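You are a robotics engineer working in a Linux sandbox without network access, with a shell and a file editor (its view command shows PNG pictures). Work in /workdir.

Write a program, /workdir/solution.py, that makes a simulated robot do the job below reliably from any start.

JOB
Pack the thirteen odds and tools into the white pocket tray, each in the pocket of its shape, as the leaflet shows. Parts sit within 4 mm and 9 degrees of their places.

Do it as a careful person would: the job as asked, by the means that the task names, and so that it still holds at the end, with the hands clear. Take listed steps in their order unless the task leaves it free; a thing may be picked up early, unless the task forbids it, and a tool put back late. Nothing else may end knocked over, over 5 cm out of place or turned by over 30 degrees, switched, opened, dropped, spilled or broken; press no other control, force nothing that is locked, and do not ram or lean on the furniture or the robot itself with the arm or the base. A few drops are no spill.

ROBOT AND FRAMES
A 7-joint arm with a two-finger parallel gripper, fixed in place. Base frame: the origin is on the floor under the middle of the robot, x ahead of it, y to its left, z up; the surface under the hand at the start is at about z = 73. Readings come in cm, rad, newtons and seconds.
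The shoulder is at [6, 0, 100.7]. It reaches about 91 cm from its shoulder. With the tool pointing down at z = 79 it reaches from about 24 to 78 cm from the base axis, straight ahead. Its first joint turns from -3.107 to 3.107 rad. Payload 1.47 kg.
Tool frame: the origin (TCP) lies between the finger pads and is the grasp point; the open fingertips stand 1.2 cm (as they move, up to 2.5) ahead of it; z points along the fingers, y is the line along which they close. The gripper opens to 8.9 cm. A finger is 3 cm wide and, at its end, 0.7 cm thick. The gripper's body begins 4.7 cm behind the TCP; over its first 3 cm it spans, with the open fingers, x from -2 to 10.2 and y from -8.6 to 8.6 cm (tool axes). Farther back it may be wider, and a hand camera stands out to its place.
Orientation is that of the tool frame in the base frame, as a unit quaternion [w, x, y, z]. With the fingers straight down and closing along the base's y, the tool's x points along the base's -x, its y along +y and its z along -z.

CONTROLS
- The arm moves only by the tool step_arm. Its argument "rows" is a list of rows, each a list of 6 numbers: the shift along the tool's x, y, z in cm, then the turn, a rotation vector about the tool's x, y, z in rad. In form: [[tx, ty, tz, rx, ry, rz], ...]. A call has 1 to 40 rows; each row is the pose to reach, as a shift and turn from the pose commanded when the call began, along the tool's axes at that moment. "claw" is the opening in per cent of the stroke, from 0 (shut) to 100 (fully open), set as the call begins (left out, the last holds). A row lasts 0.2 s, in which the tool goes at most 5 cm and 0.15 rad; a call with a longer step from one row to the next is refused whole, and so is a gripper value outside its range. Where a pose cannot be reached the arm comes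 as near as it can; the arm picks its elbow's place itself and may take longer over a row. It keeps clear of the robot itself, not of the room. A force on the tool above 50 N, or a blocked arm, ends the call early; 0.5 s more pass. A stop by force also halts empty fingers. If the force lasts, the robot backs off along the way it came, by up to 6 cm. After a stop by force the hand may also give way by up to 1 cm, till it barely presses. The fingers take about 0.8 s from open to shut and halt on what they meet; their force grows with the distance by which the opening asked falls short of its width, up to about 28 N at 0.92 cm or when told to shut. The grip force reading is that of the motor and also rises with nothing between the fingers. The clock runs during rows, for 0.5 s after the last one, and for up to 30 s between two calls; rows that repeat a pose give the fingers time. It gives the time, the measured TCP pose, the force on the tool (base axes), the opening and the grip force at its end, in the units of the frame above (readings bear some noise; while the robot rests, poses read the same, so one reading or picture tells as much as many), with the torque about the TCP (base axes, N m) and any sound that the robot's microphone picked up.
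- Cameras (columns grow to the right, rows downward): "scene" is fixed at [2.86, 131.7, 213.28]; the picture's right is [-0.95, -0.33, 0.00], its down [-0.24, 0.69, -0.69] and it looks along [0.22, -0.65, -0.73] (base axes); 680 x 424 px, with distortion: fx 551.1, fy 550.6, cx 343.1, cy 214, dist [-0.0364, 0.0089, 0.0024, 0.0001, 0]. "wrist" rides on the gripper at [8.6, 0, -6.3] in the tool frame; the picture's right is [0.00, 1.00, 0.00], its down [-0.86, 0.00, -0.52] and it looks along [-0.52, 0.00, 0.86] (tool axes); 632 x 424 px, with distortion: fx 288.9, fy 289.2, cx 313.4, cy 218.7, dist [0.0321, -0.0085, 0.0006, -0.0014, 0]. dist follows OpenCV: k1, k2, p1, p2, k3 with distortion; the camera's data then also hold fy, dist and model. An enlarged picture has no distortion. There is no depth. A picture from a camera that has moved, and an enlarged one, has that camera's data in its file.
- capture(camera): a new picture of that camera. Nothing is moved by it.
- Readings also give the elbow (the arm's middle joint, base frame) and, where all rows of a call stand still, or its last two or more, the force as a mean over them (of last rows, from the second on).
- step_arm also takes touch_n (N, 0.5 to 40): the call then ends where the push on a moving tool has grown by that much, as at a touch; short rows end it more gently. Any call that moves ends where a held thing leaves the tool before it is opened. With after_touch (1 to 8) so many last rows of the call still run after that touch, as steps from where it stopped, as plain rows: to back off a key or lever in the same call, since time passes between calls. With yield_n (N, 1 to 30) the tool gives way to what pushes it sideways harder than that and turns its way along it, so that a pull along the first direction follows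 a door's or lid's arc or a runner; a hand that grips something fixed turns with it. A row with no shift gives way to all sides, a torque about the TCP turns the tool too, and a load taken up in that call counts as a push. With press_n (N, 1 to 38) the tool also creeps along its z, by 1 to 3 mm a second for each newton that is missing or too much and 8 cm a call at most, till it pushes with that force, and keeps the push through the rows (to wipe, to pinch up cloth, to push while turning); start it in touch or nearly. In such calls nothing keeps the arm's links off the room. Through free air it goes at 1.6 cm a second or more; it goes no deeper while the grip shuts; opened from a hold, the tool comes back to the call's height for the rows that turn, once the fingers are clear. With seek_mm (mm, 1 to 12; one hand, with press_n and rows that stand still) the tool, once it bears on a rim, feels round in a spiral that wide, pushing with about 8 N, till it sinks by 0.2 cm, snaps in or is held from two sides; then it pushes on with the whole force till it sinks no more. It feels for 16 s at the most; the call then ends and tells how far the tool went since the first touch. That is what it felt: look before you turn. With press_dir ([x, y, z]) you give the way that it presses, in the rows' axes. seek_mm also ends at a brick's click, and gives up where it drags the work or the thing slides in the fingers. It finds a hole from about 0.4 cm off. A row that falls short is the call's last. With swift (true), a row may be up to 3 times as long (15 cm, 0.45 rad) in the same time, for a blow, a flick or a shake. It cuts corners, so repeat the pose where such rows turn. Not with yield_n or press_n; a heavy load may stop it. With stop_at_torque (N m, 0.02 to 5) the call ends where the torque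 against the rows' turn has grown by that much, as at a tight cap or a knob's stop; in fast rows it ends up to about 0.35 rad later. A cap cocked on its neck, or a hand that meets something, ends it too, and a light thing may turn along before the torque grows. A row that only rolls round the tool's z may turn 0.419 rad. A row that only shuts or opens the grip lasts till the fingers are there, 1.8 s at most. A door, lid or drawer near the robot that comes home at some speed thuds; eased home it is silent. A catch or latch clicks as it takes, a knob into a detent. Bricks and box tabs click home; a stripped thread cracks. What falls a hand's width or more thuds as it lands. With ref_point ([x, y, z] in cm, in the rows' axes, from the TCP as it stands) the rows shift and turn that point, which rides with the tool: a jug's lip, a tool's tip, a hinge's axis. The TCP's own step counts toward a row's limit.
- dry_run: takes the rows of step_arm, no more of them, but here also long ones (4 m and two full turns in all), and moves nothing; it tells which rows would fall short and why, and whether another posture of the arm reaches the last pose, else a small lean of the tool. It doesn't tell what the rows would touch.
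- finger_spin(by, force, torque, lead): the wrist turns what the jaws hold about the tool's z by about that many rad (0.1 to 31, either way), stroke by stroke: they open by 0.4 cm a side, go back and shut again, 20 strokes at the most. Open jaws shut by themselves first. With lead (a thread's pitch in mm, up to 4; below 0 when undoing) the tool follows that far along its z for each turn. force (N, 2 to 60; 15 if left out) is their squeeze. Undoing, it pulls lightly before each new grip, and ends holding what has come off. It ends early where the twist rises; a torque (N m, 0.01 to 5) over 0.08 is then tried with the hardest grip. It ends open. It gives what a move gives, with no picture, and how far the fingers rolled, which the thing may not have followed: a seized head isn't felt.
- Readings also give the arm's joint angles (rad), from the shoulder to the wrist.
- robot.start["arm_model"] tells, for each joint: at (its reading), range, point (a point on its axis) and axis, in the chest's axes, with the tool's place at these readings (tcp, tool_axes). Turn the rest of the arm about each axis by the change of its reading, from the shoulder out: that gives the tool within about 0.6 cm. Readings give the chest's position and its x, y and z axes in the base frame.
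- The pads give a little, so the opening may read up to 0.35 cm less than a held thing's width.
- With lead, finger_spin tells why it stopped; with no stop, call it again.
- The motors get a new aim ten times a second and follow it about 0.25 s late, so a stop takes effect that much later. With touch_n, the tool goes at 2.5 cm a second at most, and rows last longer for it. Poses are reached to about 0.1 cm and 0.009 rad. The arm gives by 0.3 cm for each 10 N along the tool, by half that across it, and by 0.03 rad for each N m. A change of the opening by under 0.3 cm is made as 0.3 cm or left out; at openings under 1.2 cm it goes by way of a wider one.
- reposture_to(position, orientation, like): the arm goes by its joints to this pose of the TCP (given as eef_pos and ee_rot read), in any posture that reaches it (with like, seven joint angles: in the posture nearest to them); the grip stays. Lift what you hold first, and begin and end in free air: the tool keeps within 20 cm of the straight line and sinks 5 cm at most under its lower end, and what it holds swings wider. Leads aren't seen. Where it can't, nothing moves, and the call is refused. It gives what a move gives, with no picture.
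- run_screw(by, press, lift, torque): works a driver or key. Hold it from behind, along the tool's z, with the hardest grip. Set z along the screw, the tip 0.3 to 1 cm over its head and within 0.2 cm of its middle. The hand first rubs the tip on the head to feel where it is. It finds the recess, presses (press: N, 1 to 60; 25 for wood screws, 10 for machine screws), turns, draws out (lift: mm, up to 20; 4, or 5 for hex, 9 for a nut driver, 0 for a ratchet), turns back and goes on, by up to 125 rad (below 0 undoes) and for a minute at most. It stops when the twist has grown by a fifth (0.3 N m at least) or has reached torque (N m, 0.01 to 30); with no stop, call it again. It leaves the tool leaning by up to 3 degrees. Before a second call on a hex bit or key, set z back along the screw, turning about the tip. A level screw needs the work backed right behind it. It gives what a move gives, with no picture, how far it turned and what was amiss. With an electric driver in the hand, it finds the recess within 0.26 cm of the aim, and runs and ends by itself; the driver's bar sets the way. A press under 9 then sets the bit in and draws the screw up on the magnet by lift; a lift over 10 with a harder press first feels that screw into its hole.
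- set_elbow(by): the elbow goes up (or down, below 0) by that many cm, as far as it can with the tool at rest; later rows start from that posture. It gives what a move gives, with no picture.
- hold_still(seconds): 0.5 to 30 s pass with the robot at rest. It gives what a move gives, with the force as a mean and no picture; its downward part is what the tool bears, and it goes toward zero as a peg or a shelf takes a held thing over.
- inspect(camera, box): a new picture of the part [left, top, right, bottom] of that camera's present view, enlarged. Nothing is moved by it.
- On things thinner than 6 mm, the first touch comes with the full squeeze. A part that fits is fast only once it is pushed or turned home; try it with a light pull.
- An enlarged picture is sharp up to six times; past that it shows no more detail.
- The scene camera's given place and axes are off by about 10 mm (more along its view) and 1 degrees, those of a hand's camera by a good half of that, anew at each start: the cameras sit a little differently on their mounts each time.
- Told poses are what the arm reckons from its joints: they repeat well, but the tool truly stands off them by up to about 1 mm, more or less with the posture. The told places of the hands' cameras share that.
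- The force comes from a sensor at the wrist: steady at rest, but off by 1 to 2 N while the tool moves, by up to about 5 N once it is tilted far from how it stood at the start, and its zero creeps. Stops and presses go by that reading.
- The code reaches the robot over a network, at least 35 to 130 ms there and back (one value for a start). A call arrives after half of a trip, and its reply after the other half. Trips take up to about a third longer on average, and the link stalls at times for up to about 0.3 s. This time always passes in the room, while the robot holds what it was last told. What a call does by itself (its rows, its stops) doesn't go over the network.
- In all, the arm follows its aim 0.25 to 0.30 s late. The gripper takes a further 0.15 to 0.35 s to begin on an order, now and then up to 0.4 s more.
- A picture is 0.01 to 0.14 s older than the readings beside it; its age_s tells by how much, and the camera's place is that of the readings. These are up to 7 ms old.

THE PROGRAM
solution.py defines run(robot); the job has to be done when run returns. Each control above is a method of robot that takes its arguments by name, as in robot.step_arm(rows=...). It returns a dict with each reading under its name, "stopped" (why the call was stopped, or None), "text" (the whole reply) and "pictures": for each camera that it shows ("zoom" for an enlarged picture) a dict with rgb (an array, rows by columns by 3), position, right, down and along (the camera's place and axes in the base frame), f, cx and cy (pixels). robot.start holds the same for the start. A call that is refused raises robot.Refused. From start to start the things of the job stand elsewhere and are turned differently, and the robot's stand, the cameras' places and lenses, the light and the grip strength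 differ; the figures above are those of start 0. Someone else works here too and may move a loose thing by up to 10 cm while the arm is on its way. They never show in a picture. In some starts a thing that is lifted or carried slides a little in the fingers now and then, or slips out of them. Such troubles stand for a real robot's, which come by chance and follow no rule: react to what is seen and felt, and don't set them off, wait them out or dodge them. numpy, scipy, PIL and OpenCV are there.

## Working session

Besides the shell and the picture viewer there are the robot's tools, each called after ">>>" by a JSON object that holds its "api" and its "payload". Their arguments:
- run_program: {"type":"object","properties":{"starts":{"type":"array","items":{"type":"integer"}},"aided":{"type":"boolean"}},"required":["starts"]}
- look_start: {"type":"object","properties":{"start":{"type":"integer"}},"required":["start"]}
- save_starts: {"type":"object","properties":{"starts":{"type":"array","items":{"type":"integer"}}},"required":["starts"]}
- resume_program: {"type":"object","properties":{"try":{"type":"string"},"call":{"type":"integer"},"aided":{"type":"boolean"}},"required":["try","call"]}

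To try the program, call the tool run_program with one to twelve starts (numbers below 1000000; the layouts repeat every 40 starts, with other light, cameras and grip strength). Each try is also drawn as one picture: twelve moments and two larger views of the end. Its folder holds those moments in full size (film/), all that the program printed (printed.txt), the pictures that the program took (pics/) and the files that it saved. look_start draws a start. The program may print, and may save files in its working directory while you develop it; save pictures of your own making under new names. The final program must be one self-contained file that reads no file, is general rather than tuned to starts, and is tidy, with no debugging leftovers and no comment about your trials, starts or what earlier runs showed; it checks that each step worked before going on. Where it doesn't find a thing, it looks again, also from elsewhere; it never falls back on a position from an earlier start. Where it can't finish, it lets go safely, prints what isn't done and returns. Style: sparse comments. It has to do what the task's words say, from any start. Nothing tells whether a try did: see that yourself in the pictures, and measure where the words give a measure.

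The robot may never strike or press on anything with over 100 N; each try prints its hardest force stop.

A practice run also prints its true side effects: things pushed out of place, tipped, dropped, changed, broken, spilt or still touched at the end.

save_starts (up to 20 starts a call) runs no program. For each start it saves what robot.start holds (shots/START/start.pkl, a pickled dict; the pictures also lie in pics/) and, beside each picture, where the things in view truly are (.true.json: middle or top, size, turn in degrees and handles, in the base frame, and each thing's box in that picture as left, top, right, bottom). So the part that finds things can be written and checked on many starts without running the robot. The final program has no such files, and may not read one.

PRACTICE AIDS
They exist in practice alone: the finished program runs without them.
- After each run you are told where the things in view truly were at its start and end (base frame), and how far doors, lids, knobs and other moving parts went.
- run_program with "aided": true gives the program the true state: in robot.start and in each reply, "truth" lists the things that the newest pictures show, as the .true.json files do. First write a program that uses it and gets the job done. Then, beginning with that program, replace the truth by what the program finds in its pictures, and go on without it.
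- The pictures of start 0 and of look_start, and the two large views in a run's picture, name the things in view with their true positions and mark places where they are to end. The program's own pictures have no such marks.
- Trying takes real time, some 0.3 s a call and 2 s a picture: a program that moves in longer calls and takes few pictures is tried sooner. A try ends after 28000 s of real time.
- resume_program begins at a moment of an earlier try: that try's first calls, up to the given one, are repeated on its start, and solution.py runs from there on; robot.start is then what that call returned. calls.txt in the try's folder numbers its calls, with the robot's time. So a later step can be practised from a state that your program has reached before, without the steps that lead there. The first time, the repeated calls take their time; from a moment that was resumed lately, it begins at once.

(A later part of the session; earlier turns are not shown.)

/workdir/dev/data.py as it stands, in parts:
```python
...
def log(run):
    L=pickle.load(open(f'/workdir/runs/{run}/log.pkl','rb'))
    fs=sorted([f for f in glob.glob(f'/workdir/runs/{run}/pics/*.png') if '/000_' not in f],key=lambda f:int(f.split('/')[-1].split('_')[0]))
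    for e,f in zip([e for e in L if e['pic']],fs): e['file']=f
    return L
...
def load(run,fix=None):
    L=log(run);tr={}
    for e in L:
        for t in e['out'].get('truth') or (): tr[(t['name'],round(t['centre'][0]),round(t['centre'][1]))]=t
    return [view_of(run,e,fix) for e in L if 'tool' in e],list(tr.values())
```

```bash
cd /workdir && cat src/c_vision.py src/c_wtable.py src/c_zfind.py
```

```text
# ---------------------------------------------------------------- pictures

class View:
    """One picture and its camera. fix is the camera's true pose in the frame that the robot reports."""

    def __init__(self, picture, fix=None):
        self.rgb = np.ascontiguousarray(picture["rgb"][..., :3])
        self.smooth = cv2.GaussianBlur(self.rgb.astype(np.float32), (0, 0), 0.7)
        self.size = np.array(self.rgb.shape[1::-1])
        self.f = float(picture["f"])
        self.focal = np.array([self.f, picture.get("fy", self.f)])
        self.centre = np.array([picture["cx"], picture["cy"]])
        self.dist = np.array(picture.get("dist", np.zeros(5)), float)
        self.told = frame(picture["right"], picture["down"], picture["along"], picture["position"])
        self.pose = self.told if fix is None else self.told @ fix
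        self.blind = np.zeros(self.rgb.shape[:2], np.uint8)
        self.known = np.zeros_like(self.blind)
        self.odds_cache = {}

    @property
    def eye(self):
        return self.pose[:3, 3]

    def project(self, points):
        local = (np.asarray(points) - self.eye) @ self.pose[:3, :3]
        depth = np.maximum(local[..., 2], 0.5)
        x, y = np.clip(local[..., 0] / depth, -9, 9), np.clip(local[..., 1] / depth, -9, 9)
        if self.dist.any():
            k1, k2, p1, p2, k3 = self.dist
            r = np.minimum(x * x + y * y, 2.5)
            gain = 1 + r * (k1 + r * (k2 + r * k3))
            x, y = (x * gain + 2 * p1 * x * y + p2 * (r + 2 * x * x), y * gain + p1 * (r + 2 * y * y) + 2 * p2 * x * y)
        return np.stack([x, y], -1) * self.focal + self.centre

    def on_level(self, pixels, z):
        """Where these pixels' rays meet the level z."""
        flat = (np.array(pixels, float).reshape(-1, 1, 2) - self.centre) / self.focal
        flat = cv2.undistortPoints(flat, np.eye(3), self.dist).reshape(-1, 2)
        rays = np.column_stack([flat, np.ones(len(flat))]) @ self.pose[:3, :3].T
        return self.eye + rays * ((z - self.eye[2]) / np.minimum(rays[:, 2], -0.05))[:, None]

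    def pick(self, image, uv):
        col = np.clip(uv[..., 0] + 0.5, 0, self.size[0] - 1).astype(int)
        row = np.clip(uv[..., 1] + 0.5, 0, self.size[1] - 1).astype(int)
        return image[row, col]

    def sees(self, uv):
        return ((uv > 2) & (uv < self.size - 3)).all(-1) & (self.pick(self.blind, uv) == 0)

    def sample(self, uv, image=None):
        uv = uv.astype(np.float32)
        return cv2.remap(self.smooth if image is None else image, uv[..., 0], uv[..., 1], cv2.INTER_LINEAR,
                         borderMode=cv2.BORDER_REPLICATE)

    def cover(self, mask, points):
        hull = cv2.convexHull(np.clip(self.project(points), -3000, 3000).astype(np.int32))
        cv2.fillConvexPoly(mask, hull, 1)

    def odds(self, colour, lit=0.5):
        """Per pixel, the log odds that it shows this material rather than just anything in the picture."""
        if not self.odds_cache:
            cells = colour_cell(self.smooth)
            common = np.bincount(cells[(self.blind | self.known) == 0], minlength=np.prod(CELLS)).astype(np.float32)
            common = blur_cells(common / max(common.sum(), 1))
            self.odds_cache.update(cells=cells, common=common + 0.05 / len(common))
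        if (colour, lit) not in self.odds_cache:
            share = np.clip(lit, 0.04, 0.96)
            table = np.log(np.array([1 - share, share]) @ PALETTE[colour] / self.odds_cache["common"] + 1e-9)
            self.odds_cache[colour, lit] = np.clip(table, -3, 3).astype(np.float32)[self.odds_cache["cells"]]
        return self.odds_cache[colour, lit]


def hidden(eye, points, things, grow=0.1):
    """Which points lie behind one of these (shape, pose) pairs."""
    out = np.zeros(len(points), bool)
    rays = points - eye
    for shape, T in things:
        to_middle = apply(T, shape.middle) - eye
        near = np.linalg.norm(np.cross(unit(rays), to_middle), axis=1) < shape.radius + grow
        if near.any():
            out[near] |= shape.cast(apply(inv(T), eye), rays[near] @ T[:3, :3], grow)[0] < 1
    return out


def find_edges(view, uv, normal, reach, colours=None):
    """Looks along each normal for an edge: between the given colours, or else from dark to bright."""
    s = np.arange(-np.ceil(reach) - 2, np.ceil(reach) + 2.1, 0.5)
    line = uv[:, None] + s[:, None] * normal[:, None]
    rgb = view.sample(line)
    step = rgb[:, 4:] - rgb[:, :-4]
    level = (rgb[:, 4:] + rgb[:, :-4]).mean(2) / 2
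    size = np.maximum(step.min(2), 0) * 1.7 if colours is None else np.linalg.norm(step, axis=2)
    strength = size / np.sqrt(level + 30) * 11
    worth = np.log(np.minimum(strength, 70) + 1e-3) - 0.5 * (s[2:-2] / (0.7 * reach)) ** 2
    fits = np.zeros_like(size)
    if colours is None:
        bright = rgb.min(2)
        fits = -6 * np.maximum(0, 0.9 - bright[:, 4:] / (bright[:, len(s) // 2:].max(1, keepdims=True) + 1))
    else:
        for own, sign in ((0, -1), (1, 1)):
            for colour in set(colours[own]) - {-1}:
                rows = colours[own] == colour
                inner, outer = (view.pick(view.odds(colour), line[rows, 2:-2] + k * sign * normal[rows, None])
                                for k in (2.0, -2.5))
                fits[rows] += 0.35 * np.minimum(inner, 1) + 0.25 * np.clip(inner - outer, -2, 3)
    worth += fits
    worth[:, 1:-1][(size[:, 1:-1] < size[:, 2:]) | (size[:, 1:-1] < size[:, :-2])] = -99
    k = worth[:, 1:-1].argmax(1) + 1
    i = np.arange(len(k))
    a, b, c = size[i, k - 1], size[i, k], size[i, k + 1]
    offset = s[k + 2] + 0.25 * np.clip((a - c) / np.minimum(a - 2 * b + c, -1e-6), -1, 1)
    found = uv + offset[:, None] * normal
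    weight = np.clip((strength[i, k] - 7) / 18, 0, 1) * np.clip(1 + fits[i, k], 0, 1) * (worth[i, k] > -50)
    return found, weight * view.sees(found)


class Fit:
    """A pose, the share of its visible outline that the picture bears out, and how well the pose is pinned down."""

    def __init__(self, T, support=0.0, seen=0, stiffness=None):
        self.T, self.support, self.seen, self.stiffness = T, support, seen, stiffness


def fit_pose(view, model, T, spread, reach, things=(), axes=np.eye(3), prior=None):
    """Moves a model onto the picture's edges. spread: expected shifts and turns along axes, about prior."""
    prior = T if prior is None else prior
    pivot = apply(prior, model.middle)
    base = frame(*axes.T, pivot)
    change = inv(base) @ T @ inv(prior) @ base
    x = np.r_[change[:3, 3], turn_of(change)]
    firm = np.diag(1 / np.array(spread, float) ** 2)
    scale = view.f / np.linalg.norm(pivot - view.eye)
    least = max(1.6, 0.035 * scale)
    reach = max(reach * scale, least)
    steps = list(np.geomspace(reach, least, 2 + int(np.log(reach / least) / 0.4))) + [least]

    def placed(x):
        return base @ pose(x[:3], x[3:]) @ inv(base) @ prior

    for reach in steps:
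        T = placed(x)
        local, across, colours = model.outline(apply(inv(T), view.eye), view.f, 420)
        points = apply(T, local)
        uv = view.project(points)
        keep = view.sees(uv)
        keep[keep] = ~hidden(view.eye, points[keep], things)
        if keep.sum() < 8:
            return Fit(T)
        local, points, uv, across = local[keep], points[keep], uv[keep], across[keep] @ T[:3, :3].T
        normal = unit(view.project(points + 0.02 * across) - uv)
        if colours is None:
            along = unit(view.project(points + 0.02 * np.cross(across, T[:3, 2])) - uv)
            normal = unit(normal - along * (normal * along).sum(1, keepdims=True))
        found, trust = find_edges(view, uv, normal, reach, None if colours is None else colours[:, keep])

        def misses(x):
            return ((view.project(apply(placed(x), local)) - found) * normal).sum(1)

        miss = misses(x)
        slope = np.column_stack([(misses(x + d) - miss) / 1e-4 for d in np.eye(6) * 1e-4])
        noise = max(0.5, 0.02 * scale) * max(1.0, np.sqrt(len(miss) / 60))
        step = np.zeros(6)
        for _ in range(4):
            weight = trust / (1 + ((miss + slope @ step) / (0.35 * reach)) ** 2) ** 2 / noise ** 2
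            stiffness = slope.T @ (slope * weight[:, None])
            step = -np.linalg.solve(stiffness + firm, slope.T @ (weight * miss) + firm @ x)
        x = x + step
    close = np.exp(-0.5 * (misses(x) / (0.55 * least)) ** 2)
    return Fit(placed(x), float((np.minimum(1, 2 * trust) * close).mean()), len(local), stiffness)


# ---------------------------------------------------------------- the table from above

PLAN_LOW = np.array([-25.0, -85.0])
PLAN = np.dstack(np.meshgrid(np.arange(PLAN_LOW[0], 110, 0.5), np.arange(PLAN_LOW[1], 95, 0.5)))


def plan_cell(points):
    """Where points lie on the plan, as columns and rows."""
    return np.clip(np.round((np.asarray(points)[..., :2] - PLAN_LOW) * 2), 0, np.array(PLAN.shape[1::-1]) - 1).astype(int)


def ground_plan(view, z):
    """The picture as seen from above on the level z, and where it is valid."""
    uv = view.project(np.dstack([PLAN, np.full(PLAN.shape[:2], z)]))
    return view.sample(uv), view.sees(uv) & (view.pick(view.known, uv) == 0)


def relief(view, z):
    rgb, valid = ground_plan(view, z)
    grey = np.log(rgb.min(2) + 25)
    return np.clip(grey - cv2.GaussianBlur(grey, (0, 0), 4), -0.25, 0.25) * valid, valid


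def match_pattern(detail, patches, ground, yaws, weight):
    """For each turn the best match of a drawing, given as (corners, brightness), with the plan; best first."""
    half = int(2 * max(np.linalg.norm(corners, axis=1).max() for corners, _ in patches)) + 6
    matches = []
    for yaw in yaws:
        pattern = np.full((2 * half + 1,) * 2, ground, np.float32)
        for corners, brightness in patches:
            corners = (corners @ pose(turn=(0, 0, yaw))[:2, :2].T * 2 + half) * 16
            cv2.fillPoly(pattern, [corners.round().astype(np.int32)], brightness, shift=4)
        pattern -= cv2.GaussianBlur(pattern, (0, 0), 4)
        score = cv2.filter2D(detail, -1, pattern, borderType=cv2.BORDER_CONSTANT) * weight
        cell = np.unravel_index(score.argmax(), score.shape)
        matches.append((score[cell], yaw, PLAN[cell]))
    return sorted(matches, key=lambda match: -match[0])


def find_tray(view, table, things=()):
    """Matches the pattern of pockets over all turns, then fits the best few matches to the edges."""
    detail, _ = relief(view, table + TRAY_TOP)
    weight = 1 / (np.sqrt(cv2.GaussianBlur(detail ** 2, (0, 0), 16)) + 0.03)
    patches = [(corners, 0.55 if i else 1.0) for i, corners in enumerate(TRAY.rings)]
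    fits = [fit_pose(view, TRAY, pose((*at, table), (0, 0, yaw)), (2, 2, 1.5, 0.02, 0.02, 0.1), 0.9, things)
            for _, yaw, at in match_pattern(detail, patches, 0.35, np.arange(0, 2 * PI, PI / 45), weight)[:4]]
    return max(fits, key=lambda fit: fit.support * min(1.0, fit.seen / 200))


def find_leaflet(views, tray):
    """Finds the bright foot of the sheet beyond the tray; None if nothing is like it."""
    details, valid = zip(*(relief(view, tray[2, 3]) for view in views))
    detail = (sum(details) / np.maximum(sum(valid), 1)).astype(np.float32)
    outward = unit(tray[:2, 3] - SHOULDER[:2])
    offset = PLAN - tray[:2, 3]
    allowed = (offset @ outward > 10) & (np.linalg.norm(offset, axis=2) < 42)
    patches = [(rectangle(0.75, 0, 1.5, 42), 1.0), (rectangle(-1, 0, 2, 46), -0.6)]
    score, yaw, at = match_pattern(detail, patches, 0.0, heading(outward) + np.arange(-0.9, 0.9, 0.025), allowed)[0]
    print('leaflet', round(score))
    return pose((*at, tray[2, 3]), (0, 0, yaw)) if score > 25 else None


def find_clutter(views, tray):
    """The cells of the plan that don't look like the bare table round the tray."""
    local = np.abs((PLAN - tray[:2, 3]) @ tray[:2, :2])
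    around = (local < (27, 23)).all(2) & (local > (17, 13)).any(2)
    odd = seen = 0
    for view in views:
        rgb, valid = ground_plan(view, tray[2, 3])
        cells = colour_cell(rgb)
        if (valid & around).sum() > 1000:
            share = np.bincount(cells[valid & around], minlength=np.prod(CELLS)) / (valid & around).sum()
            odd, seen = odd + valid * (blur_cells(share)[cells] < 0.002), seen + valid
    return cv2.morphologyEx(np.uint8(odd > 0.45 * seen), cv2.MORPH_OPEN, np.ones((3, 3), np.uint8))


def calibrate(sightings, tray):
    """From views of the tray, each with its fit: the camera's true pose on its mount, the tray, and what is left."""
    corners = np.column_stack([TRAY.rings[0], np.full(4, TRAY_TOP)])

    def misses(x):
        expected = apply(tray @ pose(x[6:9], (0, 0, x[9])), corners)
        found = [apply(view.told @ pose(x[:3], x[3:6]) @ inv(view.pose) @ T, corners) for view, T in sightings]
        return np.r_[(found - expected).ravel(), x[:6] * (0.02, 0.02, 0.02, 2, 2, 2)]

    best = least_squares(misses, np.zeros(10), loss="soft_l1", f_scale=0.1)
    x = best.x
    return pose(x[:3], x[3:6]), tray @ pose(x[6:9], (0, 0, x[9])), np.abs(best.fun[:-6]).reshape(-1, 12).max(1)


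# ---------------------------------------------------------------- finding parts

PER_CM = 3.0
LYING = (1, 1, 0.06, 0.01, 0.01, 0.3)
ASKEW = (0.6, 0.6, 0.6, 0.25, 0.25, 0.25)


@functools.lru_cache(None)
def top_layers(part, tumble):
    """The part from above: for each material its colour, its height and a fine mask."""
    T = part.resting(tumble, np.zeros(3))
    half = int((part.radius + 1.2) * PER_CM)
    steps = np.arange(-3 * half - 1, 3 * half + 2) / (3 * PER_CM)
    spots = np.dstack([*np.meshgrid(steps, steps), np.zeros((len(steps),) * 2)]).reshape(-1, 3)
    t, solid = part.cast(apply(inv(T), 200 * UP), (spots - 200 * UP) @ T[:3, :3])
    colour = np.where(np.isfinite(t), part.colours[solid], -1)
    return [(c, np.median(200 * (1 - t[colour == c])), np.float32(colour == c).reshape(len(steps), -1))
            for c in set(colour) - {-1} if (colour == c).sum() > 20]


@functools.lru_cache(None)
def top_patterns(part, tumble, yaw):
    layers = top_layers(part, tumble)
    total = sum(mask.sum() ** 0.3 for _, _, mask in layers)
    patterns = []
    for _, _, mask in layers:
        size = len(mask)
        turned = cv2.warpAffine(mask, cv2.getRotationMatrix2D((size // 2,) * 2, -np.degrees(yaw), 1), (size, size))
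        small = cv2.resize(turned, (size // 3,) * 2, interpolation=cv2.INTER_AREA)
        around = np.maximum(cv2.GaussianBlur(small, (0, 0), 0.6 * PER_CM) - small, 0)
        patterns.append((small / small.sum() - 0.5 * around / around.sum()) * mask.sum() ** 0.3 / total)
    return patterns


def sightings(view, part, level, tumble, centre, radius, mask, count):
    """Poses where the picture, seen from above, is most like the part's top."""
    low, high = centre[:2] - radius - part.radius - 1, centre[:2] + radius + part.radius + 1
    x, y = np.meshgrid(*(np.arange(a, b, 1 / PER_CM) for a, b in zip(low, high)))
    maps = []
    for colour, height, _ in top_layers(part, tumble):
        uv = view.project(np.dstack([x, y, np.full_like(x, level + height)]))
        maps.append(view.sample(uv, view.odds(colour, 1)) * (view.sees(uv) & (view.pick(mask, uv) == 0)))
    turns = 1 if any(tumble) else part.turns
    yaws = np.arange(0, 2 * PI / turns - 0.01, PI / (20 if part.radius > 5 else 12)) if turns else [0.0]
    scores = np.array([sum(cv2.filter2D(odds, -1, pattern) for odds, pattern in zip(maps, top_patterns(part, tumble, yaw)))
                       for yaw in yaws])
    best = scores.max(0) * (np.hypot(x - centre[0], y - centre[1]) < radius)
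    peaks = np.argwhere((best == maximum_filter(best, 7)) & (best > 0.3))
    peaks = sorted(map(tuple, peaks), key=lambda p: -best[p])[:count]
    return [pose((x[p], y[p], level), (0, 0, yaws[scores[:, p[0], p[1]].argmax()])) @ part.resting(tumble, np.zeros(3))
            for p in peaks]


def colour_votes(view, part, T, shifts, mask):
    """For each shift in the picture and each point of the part's near side: the odds of its colour there."""
    points, normals, colour = part.surface
    facing = (unit(apply(inv(T), view.eye) - points) * normals).sum(1)
    keep = facing > 0.15
    kinds = 2 * colour[keep] + (normals[keep] @ T[2, :3] > 0.55)
    uv = view.project(apply(T, points[keep])) + shifts[:, None]
    seen = view.sees(uv) & (view.pick(mask, uv) == 0)
    votes = np.zeros(seen.shape, np.float32)
    for kind in set(kinds):
        votes[:, kinds == kind] = view.pick(view.odds(kind // 2, kind % 2), uv[:, kinds == kind])
    return votes * seen, seen, facing[keep], colour[keep]


def slide(view, part, T, mask):
    """Shifts a pose a little to where its colours agree best."""
    middle = apply(T, part.middle)
    shifts = (np.argwhere(np.ones((5, 5))) - 2) * 0.22 * view.f / np.linalg.norm(middle - view.eye)
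    votes, _, facing, _ = colour_votes(view, part, T, shifts, mask)
    score = votes @ facing / facing.sum() - 0.02 * np.abs(np.argwhere(np.ones((5, 5))) - 2).sum(1)
    moved = view.on_level([view.project(middle) + shifts[score.argmax()]], middle[2])[0]
    return score.max(), shifted(T, moved - middle)


def judge(view, part, fit, mask):
    """Rates a fit by its outline and its colours, from 0 to 1."""
    votes, seen, facing, colour = colour_votes(view, part, fit.T, np.zeros((1, 2)), mask)
    weight = facing * seen[0]
    agree = np.clip(votes[0] / 2 + 0.75, 0, 1)
    each = [(agree @ (weight * (colour == c)) + 1) / (weight[colour == c].sum() + 2) for c in set(colour)]
    fit.visible = weight.sum() / facing.sum()
    fit.colour = (agree @ weight / max(weight.sum(), 1), min(each), votes[0] @ weight / max(weight.sum(), 1))
    fit.rating = fit.support * np.sqrt(fit.colour[0] * fit.colour[1])
    return fit


def settle(part, T):
    """The same pose, with a rod rolled so that its z points up."""
    if part.kind != "rod":
        return T
    side = unit(np.cross(UP, T[:3, 0]))
    level = frame(T[:3, 0], side, np.cross(T[:3, 0], side), apply(T, part.middle))
    return level @ pose(-part.middle)


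def read_marks(view, part, T):
    """Turns the pose about the part's axis to where its marks stand out most."""
    if part.turns:
        yaws = [0, PI]
    else:
        yaws = np.linspace(-PI, PI, 30, endpoint=False) / part.repeats
    poses = [T @ pose(turn=(0, 0, yaw)) for yaw in yaws]
    contrast = [np.linalg.norm(np.subtract(*(view.sample(view.project(apply(P, points))[None]) for points in part.marks)),
                               axis=2).mean() for P in poses]
    print('marks', np.round(np.sort(contrast)[[0, len(poses) // 2 - 1, -1]], 1))
    return poses[np.argmax(contrast)]


def masked(view, things):
    mask = np.zeros_like(view.blind)
    for shape, T in things:
        view.cover(mask, apply(T, shape.points))
    return mask


def search(view, part, level, centre, radius, things, tumbles=((0, 0, 0),)):
    """Fits of the part lying on this level within radius of centre, best first."""
    mask = masked(view, things)
    guesses = [slide(view, part, T, mask) for tumble in tumbles
               for T in sightings(view, part, level, tumble, centre, radius, mask, 8)]
    guesses.sort(key=lambda guess: -guess[0])
    fits = [judge(view, part, fit_pose(view, part, T, LYING, 0.4, things), mask)
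            for score, T in guesses[:3 + len(tumbles)] if score > -0.3]
    return sorted((fit for fit in fits if fit.visible > 0.55), key=lambda fit: -fit.rating)
```

```bash
cd /workdir && cat dev/log_tail.py dev/run_tail.py dev/data.py; ls runs/010_start0 runs/010_start0/film; head -c 1500 src/b_colours.py
```

```text
LOG = []
_look = Arm.look


class _Spy:
    def __init__(self, robot):
        self.r = robot; self.start = robot.start; self.Refused = robot.Refused; self.n = 0; self.truth = robot.start.get('truth')

    def __getattr__(self, name):
        def call(**kw):
            self.n += 1
            out = getattr(self.r, name)(**kw)
            self.truth = out.get('truth', self.truth)
            e = dict(n=self.n, call=name, kw={k: v for k, v in kw.items() if k != 'rows'}, rows=len(kw.get('rows', ())),
                     out={k: v for k, v in out.items() if k != 'pictures'},
                     pic={c: {k: v for k, v in p.items() if k != 'rgb'} for c, p in out.get('pictures', {}).items()})
            LOG.append(e)
            return out
        return call


def _dump():
    import pickle
    pickle.dump(LOG, open('log.pkl', 'wb'))


def _look2(self, box=None):
    v = _look(self, box)
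    LOG[-1].update(tool=self.tool, aim=self.aim, opening=self.opening, fix=self.fix, mount=self.mount)
    return v


Arm.look = _look2


def trace(*a):
    print(_spy.n, *a)
    if LOG:
        LOG[-1].setdefault('trace', []).append(a)


def _state(job):
    s = job.scene
    return dict(tray=s.tray, leaflet=s.leaflet, items={i.name: (i.T, i.packed) for i in s.items},
                held=job.held and (job.held[0].name, job.held[1]))


def _wrap(name):
    f = getattr(Job, name)

    def g(self, *a, **k):
        e = LOG[-1] if LOG else {}
        before = _state(self)
        out = f(self, *a, **k)
        e.setdefault('steps', []).append((name, [getattr(x, 'name', None) for x in a], before, _state(self)))
        return out
    setattr(Job, name, g)


for _n in ('sight_held', 'seated', 'refresh', 'sight_tray'):
    _wrap(_n)


def run(robot):
    global _spy
    import time
    np.set_printoptions(suppress=True, linewidth=200, legacy='1.25')
    _spy = _Spy(robot)
    try:
        Job(_spy).run()
    finally:
        _dump()
        print('cpu', round(time.process_time()))
import sys,pickle,glob,json; sys.path.insert(0,'/workdir/dev')
from lib import *
np.set_printoptions(suppress=True,linewidth=200,precision=3)
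NAMES={'green screwdriver':SCREWDRIVER,'short red brush':BRUSH,'blue marker':MARKER,'porcelain fuse holder':FUSE_HOLDER,'orange timer':TIMER,'round black buzzer':BUZZER,'white phone charger':CHARGER,'yellow transformer':TRANSFORMER,'dark red scent bottle':BOTTLE,'teal block battery':BATTERY,'tall blue capacitor':CAPACITOR,'round silver motor':MOTOR}
NAME={v:k.split()[-1] for k,v in NAMES.items()}
def tpose(t): return pose([*t['centre'][:2],t['foot_top_z'][0]],[0,0,np.radians(t['yaw'])])
def layout(s):
    out={}
    for f in glob.glob(f'/workdir/shots/{s%40}/pics/*.true.json'):
        for t in json.load(open(f))['things']: out[(t['name'],round(t['centre'][0]),round(t['centre'][1]))]=t
    return list(out.values())
S8=(0,1,2,6,7,8,16,23,30,33,36,39)
def views008(s):
    fix=pickle.load(open('/workdir/dev/fix008.pkl','rb'))[s]
    out=[]
    V=pickle.load(open(f'/workdir/runs/008_start{s}/views.pkl','rb'))[:8]
    for v in V:
        w=View(v,fix)
        for h in finger_hulls(v['open']): w.cover(w.blind,apply(v['tool'],h))
        out.append(w)
    tr={}
    for v in V:
        for t in v['truth']: tr[(t['name'],round(t['centre'][0]),round(t['centre'][1]))]=t
    return out,list(tr.values())
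def zooms0():
    he=pickle.load(open('/workdir/dev/he0.pkl','rb'))
    return [(View(v,pose(he[:3],he[3:6])),v['truth']) for v in pickle.load(open('/workdir/dev/views0.pkl','rb')) if v['name'] in NAMES]
def draw(im,w,P,T,col=(255,0,255),k=1):
    uv=w.project(apply(T,P.outline(apply(inv(T),w.eye),w.f*k,300)[0]))
    for p in uv: cv2.circle(im,tuple((((p+.5)*k-.5)*16).astype(int)),10,col,-1,cv2.LINE_AA,4)
S9=(0,1,2,5,6,7,15,16,19,21,29,32)
def log(run):
    L=pickle.load(open(f'/workdir/runs/{run}/log.pkl','rb'))
    fs=sorted([f for f in glob.glob(f'/workdir/runs/{run}/pics/*.png') if '/000_' not in f],key=lambda f:int(f.split('/')[-1].split('_')[0]))
    for e,f in zip([e for e in L if e['pic']],fs): e['file']=f
    return L
def picture(run,e):
    c,p=list(e['pic'].items())[0]
    return dict(p,rgb=cv2.imread(e['file'])[:,:,::-1])
def view_of(run,e,fix=None):
    a=Arm.__new__(Arm);a.mount=e['mount'];a.fix=e['fix'] if fix is None else fix
    return a.view(picture(run,e),e['tool'],e['opening'])
def load(run,fix=None):
    L=log(run);tr={}
    for e in L:
        for t in e['out'].get('truth') or (): tr[(t['name'],round(t['centre'][0]),round(t['centre'][1]))]=t
    return [view_of(run,e,fix) for e in L if 'tool' in e],list(tr.values())
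runs/010_start0:
calls.txt
film
film.png
log.pkl
pics
printed.txt
solution.py

runs/010_start0/film:
00_0s.png
01_20s.png
02_61s.png
03_79s.png
04_104s.png
05_130s.png
06_164s.png
07_196s.png
08_246s.png
09_289s.png
10_362s.png
11_413s.png


# ---------------------------------------------------------------- colours

# How each material looks on faces that point sideways, and on those that point up.
SWATCHES = {
    "green": ("0e120e 0d1a0f 163a1c 2b4b2f 256230", "286b35 3c8b4a 4fa25d 63af6d 7bc27f"),
    "steel": ("414b41 404b4a 6d5a52 676d6a", "596156 8a8984 8b9098 d2d3d2"),
    "black": ("090a08 0d110e 0e1110 211f1c 222a23", "1c1d1d 232a24 33312f 425776 727473"),
    "red": ("5c1117 4f2a27 652325 a9242f", "dc2f40 df3947 d84851"),
    "white": ("3f463e 4b4d40 6c6f62 8e9595 a1a294", "e9e5d3 ece9e0 e8edee"),
    "blue": ("12254b 202f40 1b3d84 2a426f", "22438a 2c59b6 4168bc 556fb7"),
    "brick": ("3b1f1a 3e2523 472a23 52423c", "743e34 7c4a45 8e5347 a48379"),
    "orange": ("4b260d 55351e 6c3612 aa5b21", "c76c2a cf8049 dfa579"),
    "yellow": ("695a28 7e681a ae9432 c5a321", "d9b128 e9c73a f5d353"),
    "iron": ("1f201d 212727 262a24 383832", "424647 4c4946 525444 6a603a 7b7873"),
    "wine": ("3e1516 3a1b18 3b2721 53181d 423930", "752329 64312d 803a3e b58280"),
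    "gold": ("532a14 573e1c 623627 5c4d24", "896f36 907f55 c2a65d f3f59e ededcb"),
    "teal": ("0d2422 0d2e2f 163c39 233b34", "143e3b 195456 356056 256a65 5e7564"),
    "copper": ("482912 433120 404233 895731", "7b4120 77583e bf7342 dc9f6d"),
    "navy": ("0e131e 141c2f 1a242e 222c2f 303e37", "202a4b 2c3351 404d51 474d63 7b7f86"),
    "can": ("3a463d 43514c 495747 525a52 73746f", "706f69 878d93 929290 dddfdd"),
}
COLOURS = list(SWATCHES)
CELLS = (14, 30, 
```

```bash
cd /workdir && cat > dev/t_joints.py <<'E'
import sys; sys.path.insert(0,'/workdir/dev')
from data import *
L=log(sys.argv[1])
last=None
for e in L:
    o=e['out']
    tr=[t for t in e.get('trace',[]) if t[0] in('move','gripped','lowered')]
    if 'joint angles' in o: last=o
    if tr: print(e['n'],tr[0][:2],np.round(last['joint angles'],2),np.round(last['elbow'],0),np.round(last['eef_pos'],0))
E
python3 dev/t_joints.py 010_start0; python3 - <<'E'
import pickle
s=pickle.load(open('/workdir/shots/0/start.pkl','rb'))
for j in s['arm_model']['joints'] if isinstance(s['arm_model'],dict) and 'joints' in s['arm_model'] else s['arm_model']: print(j)
print({k:v for k,v in s['arm_model'].items() if k!='joints'} if isinstance(s['arm_model'],dict) else '')
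E
```

```text
24 ('move', 'screwdriver') [ 0.27 -0.05  0.14  2.4   0.01  0.79 -2.21] [  9.   2. 130.] [44. 17. 87.]
31 ('gripped', 2.4) [ 0.72  0.43  0.17  2.13 -0.13  0.59  1.04] [ 18.  12. 125.] [37. 39. 76.]
37 ('lowered', np.float64(0.02)) [ 0.47  0.18  0.24  2.46 -0.1   0.51 -0.78] [ 15.   6. 129.] [37. 27. 78.]
45 ('move', 'brush') [ 0.45  0.04  0.26  2.44 -0.03  0.67 -0.83] [ 11.   4. 130.] [37. 27. 83.]
52 ('gripped', 2.59) [-0.13  0.33 -0.05  2.28  0.04  0.52 -2.64] [ 20.  -2. 127.] [52. -9. 77.]
58 ('lowered', np.float64(0.15)) [ 0.15  0.03  0.06  2.64  0.16  0.45 -1.49] [ 12.   1. 130.] [41.  9. 78.]
62 ('move', 'marker') [ 0.15 -0.12  0.06  2.62  0.14  0.63 -1.46] [  8.   1. 130.] [41.  9. 83.]
69 ('gripped', 1.82) [ 0.58  1.04  0.15  1.05 -0.14  1.05 -0.83] [ 29.  16. 111.] [60. 43. 76.]
75 ('lowered', np.float64(-0.03)) [ 1.05  0.25 -0.41  2.37  0.19  0.54  2.06] [ 14.   9. 128.] [41. 25. 78.]
79 ('move', 'fuse holder') [ 1.07  0.12 -0.45  2.35  0.08  0.69  2.15] [ 12.   6. 129.] [41. 25. 83.]
86 ('gripped', 5.6) [ 1.04 -0.07 -1.51  2.77 -0.17  0.38 -0.58] [ 10.  -4. 130.] [ 36. -14.  76.]
92 ('lowered', np.float64(-0.03)) [ 0.89 -0.08 -0.66  2.79 -0.08  0.4   0.32] [ 10.  -1. 130.] [37.  8. 78.]
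96 ('move', 'timer') [ 0.84 -0.31 -0.64  2.76 -0.27  0.63  0.47] [  5.  -6. 130.] [37.  8. 83.]
100 ('move', 'timer') [ 0.5  -0.66 -0.72  2.94 -0.58  0.83  0.25] [ -6. -10. 126.] [31. -3. 83.]
107 ('gripped', 5.15) [ 0.6  -0.31 -0.88  2.98 -0.59  0.44  0.14] [  4.  -7. 130.] [31. -3. 76.]
113 ('lowered', np.float64(0.0)) [ 1.08  0.43 -0.47  2.14  0.3   0.61  0.43] [ 16.  13. 125.] [47. 29. 78.]
117 ('move', 'buzzer') [ 1.12  0.31 -0.52  2.13  0.2   0.73  0.49] [ 14.  11. 127.] [47. 29. 83.]
124 ('gripped', 4.0) [ 0.13  0.8  -0.52  1.6   0.48  0.87 -0.64] [ 30.   0. 118.] [ 64. -17.  77.]
130 ('lowered', np.float64(0.76)) [ 1.03  0.31 -0.53  2.29  0.28  0.58  0.29] [ 15.  10. 127.] [47. 21. 79.]
134 ('lowered', np.float64(0.06)) [ 1.02  0.33 -0.52  2.29  0.28  0.56  0.28] [ 16.  10. 127.] [47. 21. 78.]
138 ('move', 'charger') [ 1.06  0.19 -0.58  2.28  0.15  0.69  0.38] [ 13.   7. 129.] [47. 21. 83.]
142 ('move', 'charger') [ 1.07  0.74 -0.44  1.44  0.34  1.04  0.81] [ 19.  19. 119.] [53. 43. 84.]
149 ('gripped', 3.58) [ 1.04  0.84 -0.4   1.46  0.38  0.92  0.79] [ 20.  21. 117.] [53. 43. 77.]
154 ('move', 'charger') [ 1.04  0.03 -0.3   2.35  0.04  0.15 -0.04] [ 10.   4. 130.] [47. 38. 95.]
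161 ('gripped', 3.58) [ 1.57  0.81 -0.69  1.99 -1.42  0.48  2.55] [  9.  24. 118.] [49. 40. 76.]
167 ('lowered', np.float64(0.2)) [ 0.05  0.63 -0.24  1.74  0.13  1.25 -0.09] [ 27.  -0. 121.] [53. -7. 78.]
170 ('move', 'charger') [ 0.06  0.53 -0.25  1.71  0.11  1.37 -0.08] [ 25.  -0. 123.] [52. -7. 83.]
177 ('gripped', 3.58) [-0.47  0.28  0.39  2.76  0.3  -0.44  2.85] [ 18.  -4. 127.] [49. -7. 77.]
183 ('lowered', np.float64(-0.01)) [ 0.72  1.28  0.02  1.04  2.45 -1.61 -0.56] [ 28.  20. 104.] [47. 16. 78.]
190 ('move', 'transformer') [ 0.72  1.16  0.03  1.13  2.44 -1.64 -0.59] [ 28.  19. 108.] [46. 16. 83.]
198 ('move', 'transformer') [-0.65  1.25  1.66  2.42  1.9  -1.65 -3.06] [ 31. -13. 110.] [34.  9. 85.]
205 ('gripped', 4.0) [-0.98  1.13  1.58  2.72  1.76 -1.17 -2.68] [ 25. -19. 113.] [30.  6. 77.]
211 ('lowered', np.float64(0.05)) [-0.68  1.12  1.32  1.95  1.94 -1.22 -2.01] [ 30. -13. 112.] [47.  7. 78.]
215 ('move', 'bottle') [-0.72  1.07  1.42  1.92  2.02 -1.31 -2.04] [ 29. -13. 114.] [47.  7. 83.]
222 ('gripped', 4.19) [ 0.09  1.26  1.43  2.02  1.8  -1.31 -2.77] [ 34.   8. 109.] [28. 34. 77.]
228 ('lowered', np.float64(0.19)) [ 0.16  1.36  1.2   0.95  2.   -1.42 -2.11] [ 34.  10. 105.] [53. 29. 78.]
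328 ('move', 'second capacitor') [ 0.18  1.28  1.24  0.87  2.03 -1.53 -2.15] [ 33.  10. 107.] [53. 29. 84.]
334 ('move', 'second capacitor') [-0.26  1.34  1.24  0.67  1.97 -1.56 -2.66] [ 35.  -3. 106.] [63.  0. 84.]
341 ('gripped', 2.5) [-0.34  1.39  1.21  0.87  1.95 -1.43 -2.65] [ 35.  -5. 104.] [62.  1. 77.]
347 ('lowered', np.float64(0.2)) [-0.3   1.    0.98  1.54  2.24 -1.1  -0.66] [ 32.  -4. 114.] [53. 12. 78.]
351 ('move', 'motor') [-0.32  0.95  1.04  1.5   2.29 -1.19 -0.7 ] [ 31.  -4. 116.] [53. 12. 83.]
358 ('gripped', 3.14) [ 0.68  1.25  1.11  1.17  2.06 -1.3  -0.92] [ 25.  22. 108.] [28. 49. 77.]
364 ('lowered', np.float64(0.24)) [-0.54  1.09  1.18  1.65  2.05 -1.18 -1.69] [ 32. -10. 112.] [53.  6. 78.]
at
range
point
axis
slides
tcp
tool_axes
{'at': [0.97704, -0.58521, -0.48189, 2.47837, -0.27629, 1.20655, -2.47715], 'range': [[-3.05433, 3.05433], [-2.02458, 2.05949], [-3.05433, 3.05433], [-0.05236, 3.15905], [-3.05433, 3.05433], [-1.65806, 3.10669], [-3.05433, 3.05433]], 'point': [[6.0, 0.0, 0.0], [6.0, 0.0, 0.0], [-3.06, -13.41, 24.42], [1.13, -11.56, 26.99], [29.68, 8.21, 21.78], [29.68, 8.21, 21.78], [35.65, 12.92, 12.09]], 'axis': [[0.0, 0.0, 1.0], [-0.8288, 0.5595, 0.0], [-0.3091, -0.4578, 0.8336], [-0.5183, 0.816, 0.256], [0.7345, 0.5781, -0.3555], [-0.6181, 0.7861, 0.0011], [-0.0001, 0.0014, -1.0]], 'slides': [False, False, False, False, False, False, False], 'tcp': [35.65, 12.94, -2.89], 'tool_axes': [[-1.0, -0.002, 0.0001], [-0.002, 1.0, 0.0014], [-0.0001, 0.0014, -1.0]]}
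```

```bash
cd /workdir && python3 - <<'E'
import pickle
L=pickle.load(open('/workdir/runs/010_start0/log.pkl','rb'))
k=0
for e in L:
    if e['call']=='dry_run':
        t=e['out']['text']
        if 'every row' not in t:
            k+=1
            if k in (1,2,3,8,12,20,30,50): print(e['n'],e['rows'],t[:600],'\n')
print(k)
E
```

```text
23 16 would fall short: row 13, 14, 15, 16 (row 13: joint 7 at its end (1 is at the shoulder); short by 0.3 cm and 0.908 rad; another posture of the arm reaches the last pose) 

41 11 would fall short: row 10, 11 (row 10: joint 2, 7 at its end (1 is at the shoulder); short by 0.4 cm and 0.419 rad; another posture of the arm reaches the last pose) 

42 11 would fall short: row 10, 11 (row 10: joint 7 at its end (1 is at the shoulder); short by 0.4 cm and 0.419 rad; another posture of the arm reaches the last pose) 

189 16 would fall short: row 15, 16 (row 15: joint 7 at its end (1 is at the shoulder); short by 0.3 cm and 0.314 rad; another posture of the arm reaches the last pose) 

235 10 would fall short: row 2, 3, 4, 5, 6, 7, 8, 9, 10 (row 2: the arm is stretched; short by 2.4 cm and 0.07 rad; another posture of the arm reaches the last pose) 

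243 15 would fall short: row 2, 3, 4, 5, 6, 7, 8, 9, 10, 11, 12, 13, 14, 15 (row 2: joint 6 at its end (1 is at the shoulder); short by 4.5 cm and 0.367 rad; another posture of the arm reaches the last pose) 

253 12 would fall short: row 2, 3, 4, 5, 6, 7 (row 2: the arm is stretched; short by 2.4 cm and 0.07 rad; another posture of the arm reaches the last pose) 

273 13 would fall short: row 1, 2, 3, 4, 5, 6, 7, 8, 9, 10, 11, 12, 13 (row 1: joint 6 at its end (1 is at the shoulder); short by 4.1 cm and 0.087 rad; another posture of the arm reaches the last pose) 

106
```

```bash
cd /workdir && awk '$1>=135 && $1<=190' runs/010_start0/printed.txt | grep -v -E ' dry | tray ' | cut -c1-220; python3 - <<'E'
import pickle,numpy as np
L=pickle.load(open('/workdir/runs/010_start0/log.pkl','rb'))
for e in L[147:185]:
    o=e['out']
    if 'joint angles' in o:
        t=[t for t in o.get('truth',[]) if 'charger' in t['name']]
        print(e['n'],e['call'],e['rows'],np.round(o['joint angles'],2),np.round(o['eef_pos'],1),o['opening'],o['stopped'],o.get('sound'),t and (t[0]['centre'],t[0]['yaw']))
print(L[150]['out'].keys())
E
```

```text
137 seated buzzer 0.83 0.81 257 [ 0.02  0.01 -0.09] [-0.002 -0.002 -0.005]
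138 move charger True 2.6 (0, 0) [ 0.74 63.34 76.67  0.   -0.   -1.  ] [ 0.33 42.95 77.83  0.   -0.   -1.9 ]
140 sight charger (0.81, 0.86, 1.0, array([ 0.02,  0.09, -0.01]))
142 move charger True 2.6 (0, 0) [ 0.74 63.41 76.69  0.   -0.   -1.  ] [ 0.33 42.96 77.83  0.   -0.    1.24]
144 sight charger (0.81, 0.86, 1.0, array([0.01, 0.01, 0.02]))
146 sight charger (0.79, 0.85, 1.0, array([ 0.05, -0.01,  0.03]))
149 gripped 3.58 3.6 [-0.2, 0.0, -0.6]
151 slipped charger
153 found charger 0.89 [51.2 39.7 74.4]
154 move charger False 6.2 (0, 0) [ 0.75 58.87 75.85 -0.77 -0.68 -0.84] [-0.15 46.99 77.32 -0.    0.54 -0.  ]
156 sight charger (0.84, 0.85, 1.0, array([-0.  , -0.02, -0.03]))
158 sight charger (0.83, 0.83, 1.0, array([0.02, 0.01, 0.02]))
161 gripped 3.58 3.6 [0.1, -0.4, -0.5]
163 held 0.92 0.79 125 [-0.22  0.01  0.09] [ 0.002 -0.058  0.006]
163 line up 0.23 [-0.14 -0.01  0.08] [-0.     0.005  0.002]
165 held 0.83 0.62 131 [-0.03 -0.    0.05] [-0.001 -0.036 -0.005]
165 line up 0.18 [-0.11  0.03  0.05] [-0.006  0.005  0.001]
167 lowered 0.2 stopped in row 6: the force on the tool changed by as much as was asked; the commanded pose now lies on the row's line, as far along as the tool got [-0.7, 0.4, -0.6] to seat -0.1 [-0.05 -0.01]
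170 move charger True 7.6 (0, 0) [-0.15 43.16 77.45 -0.01 -0.54 -3.14] [ 0.37 43.57 77.93 -0.96  0.38 -1.95]
172 sight charger (0.49, 0.69, 1.0, array([ 0.28, -0.04,  0.03]))
174 sight charger (0.58, 0.72, 1.0, array([ 0.07, -0.02, -0.06]))
177 gripped 3.58 3.6 [-0.2, -0.4, -0.3]
179 held 0.77 0.74 196 [-0.09 -0.02  0.38] [-0.005  0.027 -0.006]
179 line up 0.38 [ 0.   -0.1   0.13] [0.007 0.007 0.002]
181 held 0.79 0.75 201 [ 0.03  0.01 -0.02] [-0.003  0.004 -0.005]
181 line up 0.04 [-0.03 -0.1   0.12] [0.005 0.009 0.002]
183 lowered -0.01 None [0.3, 0.3, -1.6] to seat -0.1 [-0.14 -0.1 ]
186 seated charger 0.84 0.8 293 [-0.03  0.01 -0.39] [-0.017  0.02  -0.004]
190 move transformer True 3.6 (0, 0) [ 0.25 24.76 76.92 -0.    0.    2.55] [ 0.17 41.22 77.97 -0.01  0.   -1.75]
148 step_arm 8 [ 1.04  0.84 -0.4   1.46  0.38  0.92  0.79] [52.8 42.9 76.8] 5.95 None None ([52.6, 42.8, 74.4], -15.0)
149 step_arm 3 [ 1.04  0.84 -0.4   1.46  0.38  0.92  0.79] [52.8 42.9 76.8] 3.58 None None ([52.6, 42.9, 74.4], -15.0)
150 step_arm 21 [ 0.88  0.43 -0.35  1.93  0.2   0.81 -0.16] [51.9 28.4 82.7] 1.79 stopped in row 10: the held thing left the tool; the commanded pose is now the measured one None []
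152 step_arm 11 [ 1.04  0.03 -0.3   2.35  0.04  0.15 -0.04] [47.2 37.9 95. ] 8.9 None None []
155 step_arm 14 [ 1.63  0.59 -0.74  2.06 -1.36  0.54  2.36] [49.3 39.9 83.9] 6.02 None None []
157 step_arm 5 [ 1.6   0.73 -0.71  2.02 -1.4   0.5   2.49] [49.3 39.9 79. ] 6.02 None None []
159 step_arm 1 [ 1.59  0.72 -0.71  2.02 -1.4   0.5   2.47] [49.3 39.9 79. ] 6.02 None None []
160 step_arm 10 [ 1.57  0.81 -0.69  1.99 -1.42  0.48  2.55] [49.3 39.9 75.8] 6.02 None None []
161 step_arm 3 [ 1.57  0.81 -0.69  1.99 -1.42  0.48  2.55] [49.3 39.9 75.9] 3.58 None None ([51.1, 39.7, 74.4], -5.0)
162 step_arm 22 [ 0.04  0.67 -0.24  1.62  0.13  1.41 -0.09] [52.5 -7.2 79.3] 3.58 None None ([50.8, -7.1, 77.4], 178.0)
164 step_arm 3 [ 0.04  0.65 -0.24  1.69  0.13  1.31 -0.11] [52.4 -7.3 77.9] 3.58 None None ([50.9, -7.1, 75.9], -1.0)
166 step_arm 2 [ 0.06  0.62 -0.24  1.74  0.13  1.25 -0.09] [52.5 -7.2 77.9] 3.58 None None ([51.0, -7.0, 75.9], -15.0)
167 step_arm 6 [ 0.05  0.63 -0.24  1.74  0.13  1.25 -0.09] [52.5 -7.2 77.6] 3.58 stopped in row 6: the force on the tool changed by as much as was asked; the commanded pose now lies on the row's line, as far along as the tool got None ([51.0, -7.1, 75.5], -15.0)
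168 step_arm 3 [ 0.05  0.63 -0.24  1.74  0.13  1.25 -0.09] [52.5 -7.2 77.6] 4.61 None None ([51.2, -7.1, 75.4], 172.0)
169 step_arm 7 [ 0.06  0.53 -0.25  1.71  0.11  1.37 -0.08] [52.4 -7.3 83.3] 4.61 None None ([51.2, -7.1, 75.4], 172.0)
171 step_arm 31 [-0.29 -0.04  0.17  2.8   0.15 -0.16  3.03] [48.6 -6.6 84.1] 6.02 None None ([51.2, -7.1, 75.4], 172.0)
173 step_arm 4 [-0.35  0.08  0.21  2.79  0.04 -0.28  3.08] [48.8 -6.8 81.3] 6.02 None None ([51.2, -7.1, 75.4], 172.0)
175 step_arm 1 [-0.3   0.08  0.18  2.79  0.13 -0.29  3.02] [48.8 -6.7 81.3] 6.02 None None ([51.2, -7.1, 75.4], 172.0)
176 step_arm 12 [-0.47  0.28  0.39  2.76  0.3  -0.44  2.86] [48.9 -6.8 77.5] 6.02 None None ([51.2, -7.1, 75.4], 172.0)
177 step_arm 3 [-0.47  0.28  0.39  2.76  0.3  -0.44  2.85] [48.9 -6.8 77.4] 3.58 None None ([51.2, -7.1, 75.4], 171.0)
178 step_arm 24 [ 0.73  1.24 -0.    1.05  2.45 -1.66 -0.59] [46.6 15.7 80.9] 3.58 None None ([46.6, 13.4, 78.5], -90.0)
180 step_arm 3 [ 0.73  1.24  0.01  1.07  2.45 -1.62 -0.57] [46.6 16.  79.8] 3.58 None None ([46.6, 13.8, 77.4], -90.0)
182 step_arm 2 [ 0.73  1.24  0.01  1.07  2.45 -1.62 -0.57] [46.6 15.9 79.7] 3.58 None None ([46.6, 13.8, 77.3], -90.0)
183 step_arm 14 [ 0.72  1.28  0.02  1.04  2.45 -1.61 -0.56] [46.6 15.9 78.1] 3.58 None None ([46.6, 13.7, 75.7], -90.0)
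184 step_arm 3 [ 0.72  1.28  0.02  1.04  2.45 -1.61 -0.56] [46.6 15.9 78.1] 4.61 None None ([46.6, 13.7, 75.4], -90.0)
185 step_arm 7 [ 0.72  1.16  0.03  1.13  2.44 -1.64 -0.59] [46.5 15.9 83. ] 4.61 None None ([46.6, 13.7, 75.4], -90.0)
dict_keys(['stopped', 'text', 'taken', 'truth'])
```

```bash
cd /workdir && python3 - <<'E'
import sys; sys.path.insert(0,'/workdir/dev')
from data import *
L=log('010_start0')
ims=[]
for n in (141,153,172,186):
    e=L[n-1]; ims.append(cv2.resize(cv2.imread(e['file']),(632,424)))
cv2.imwrite('/tmp/a.png',np.vstack([np.hstack(ims[:2]),np.hstack(ims[2:])]))
E
```

```text
(no output)
```

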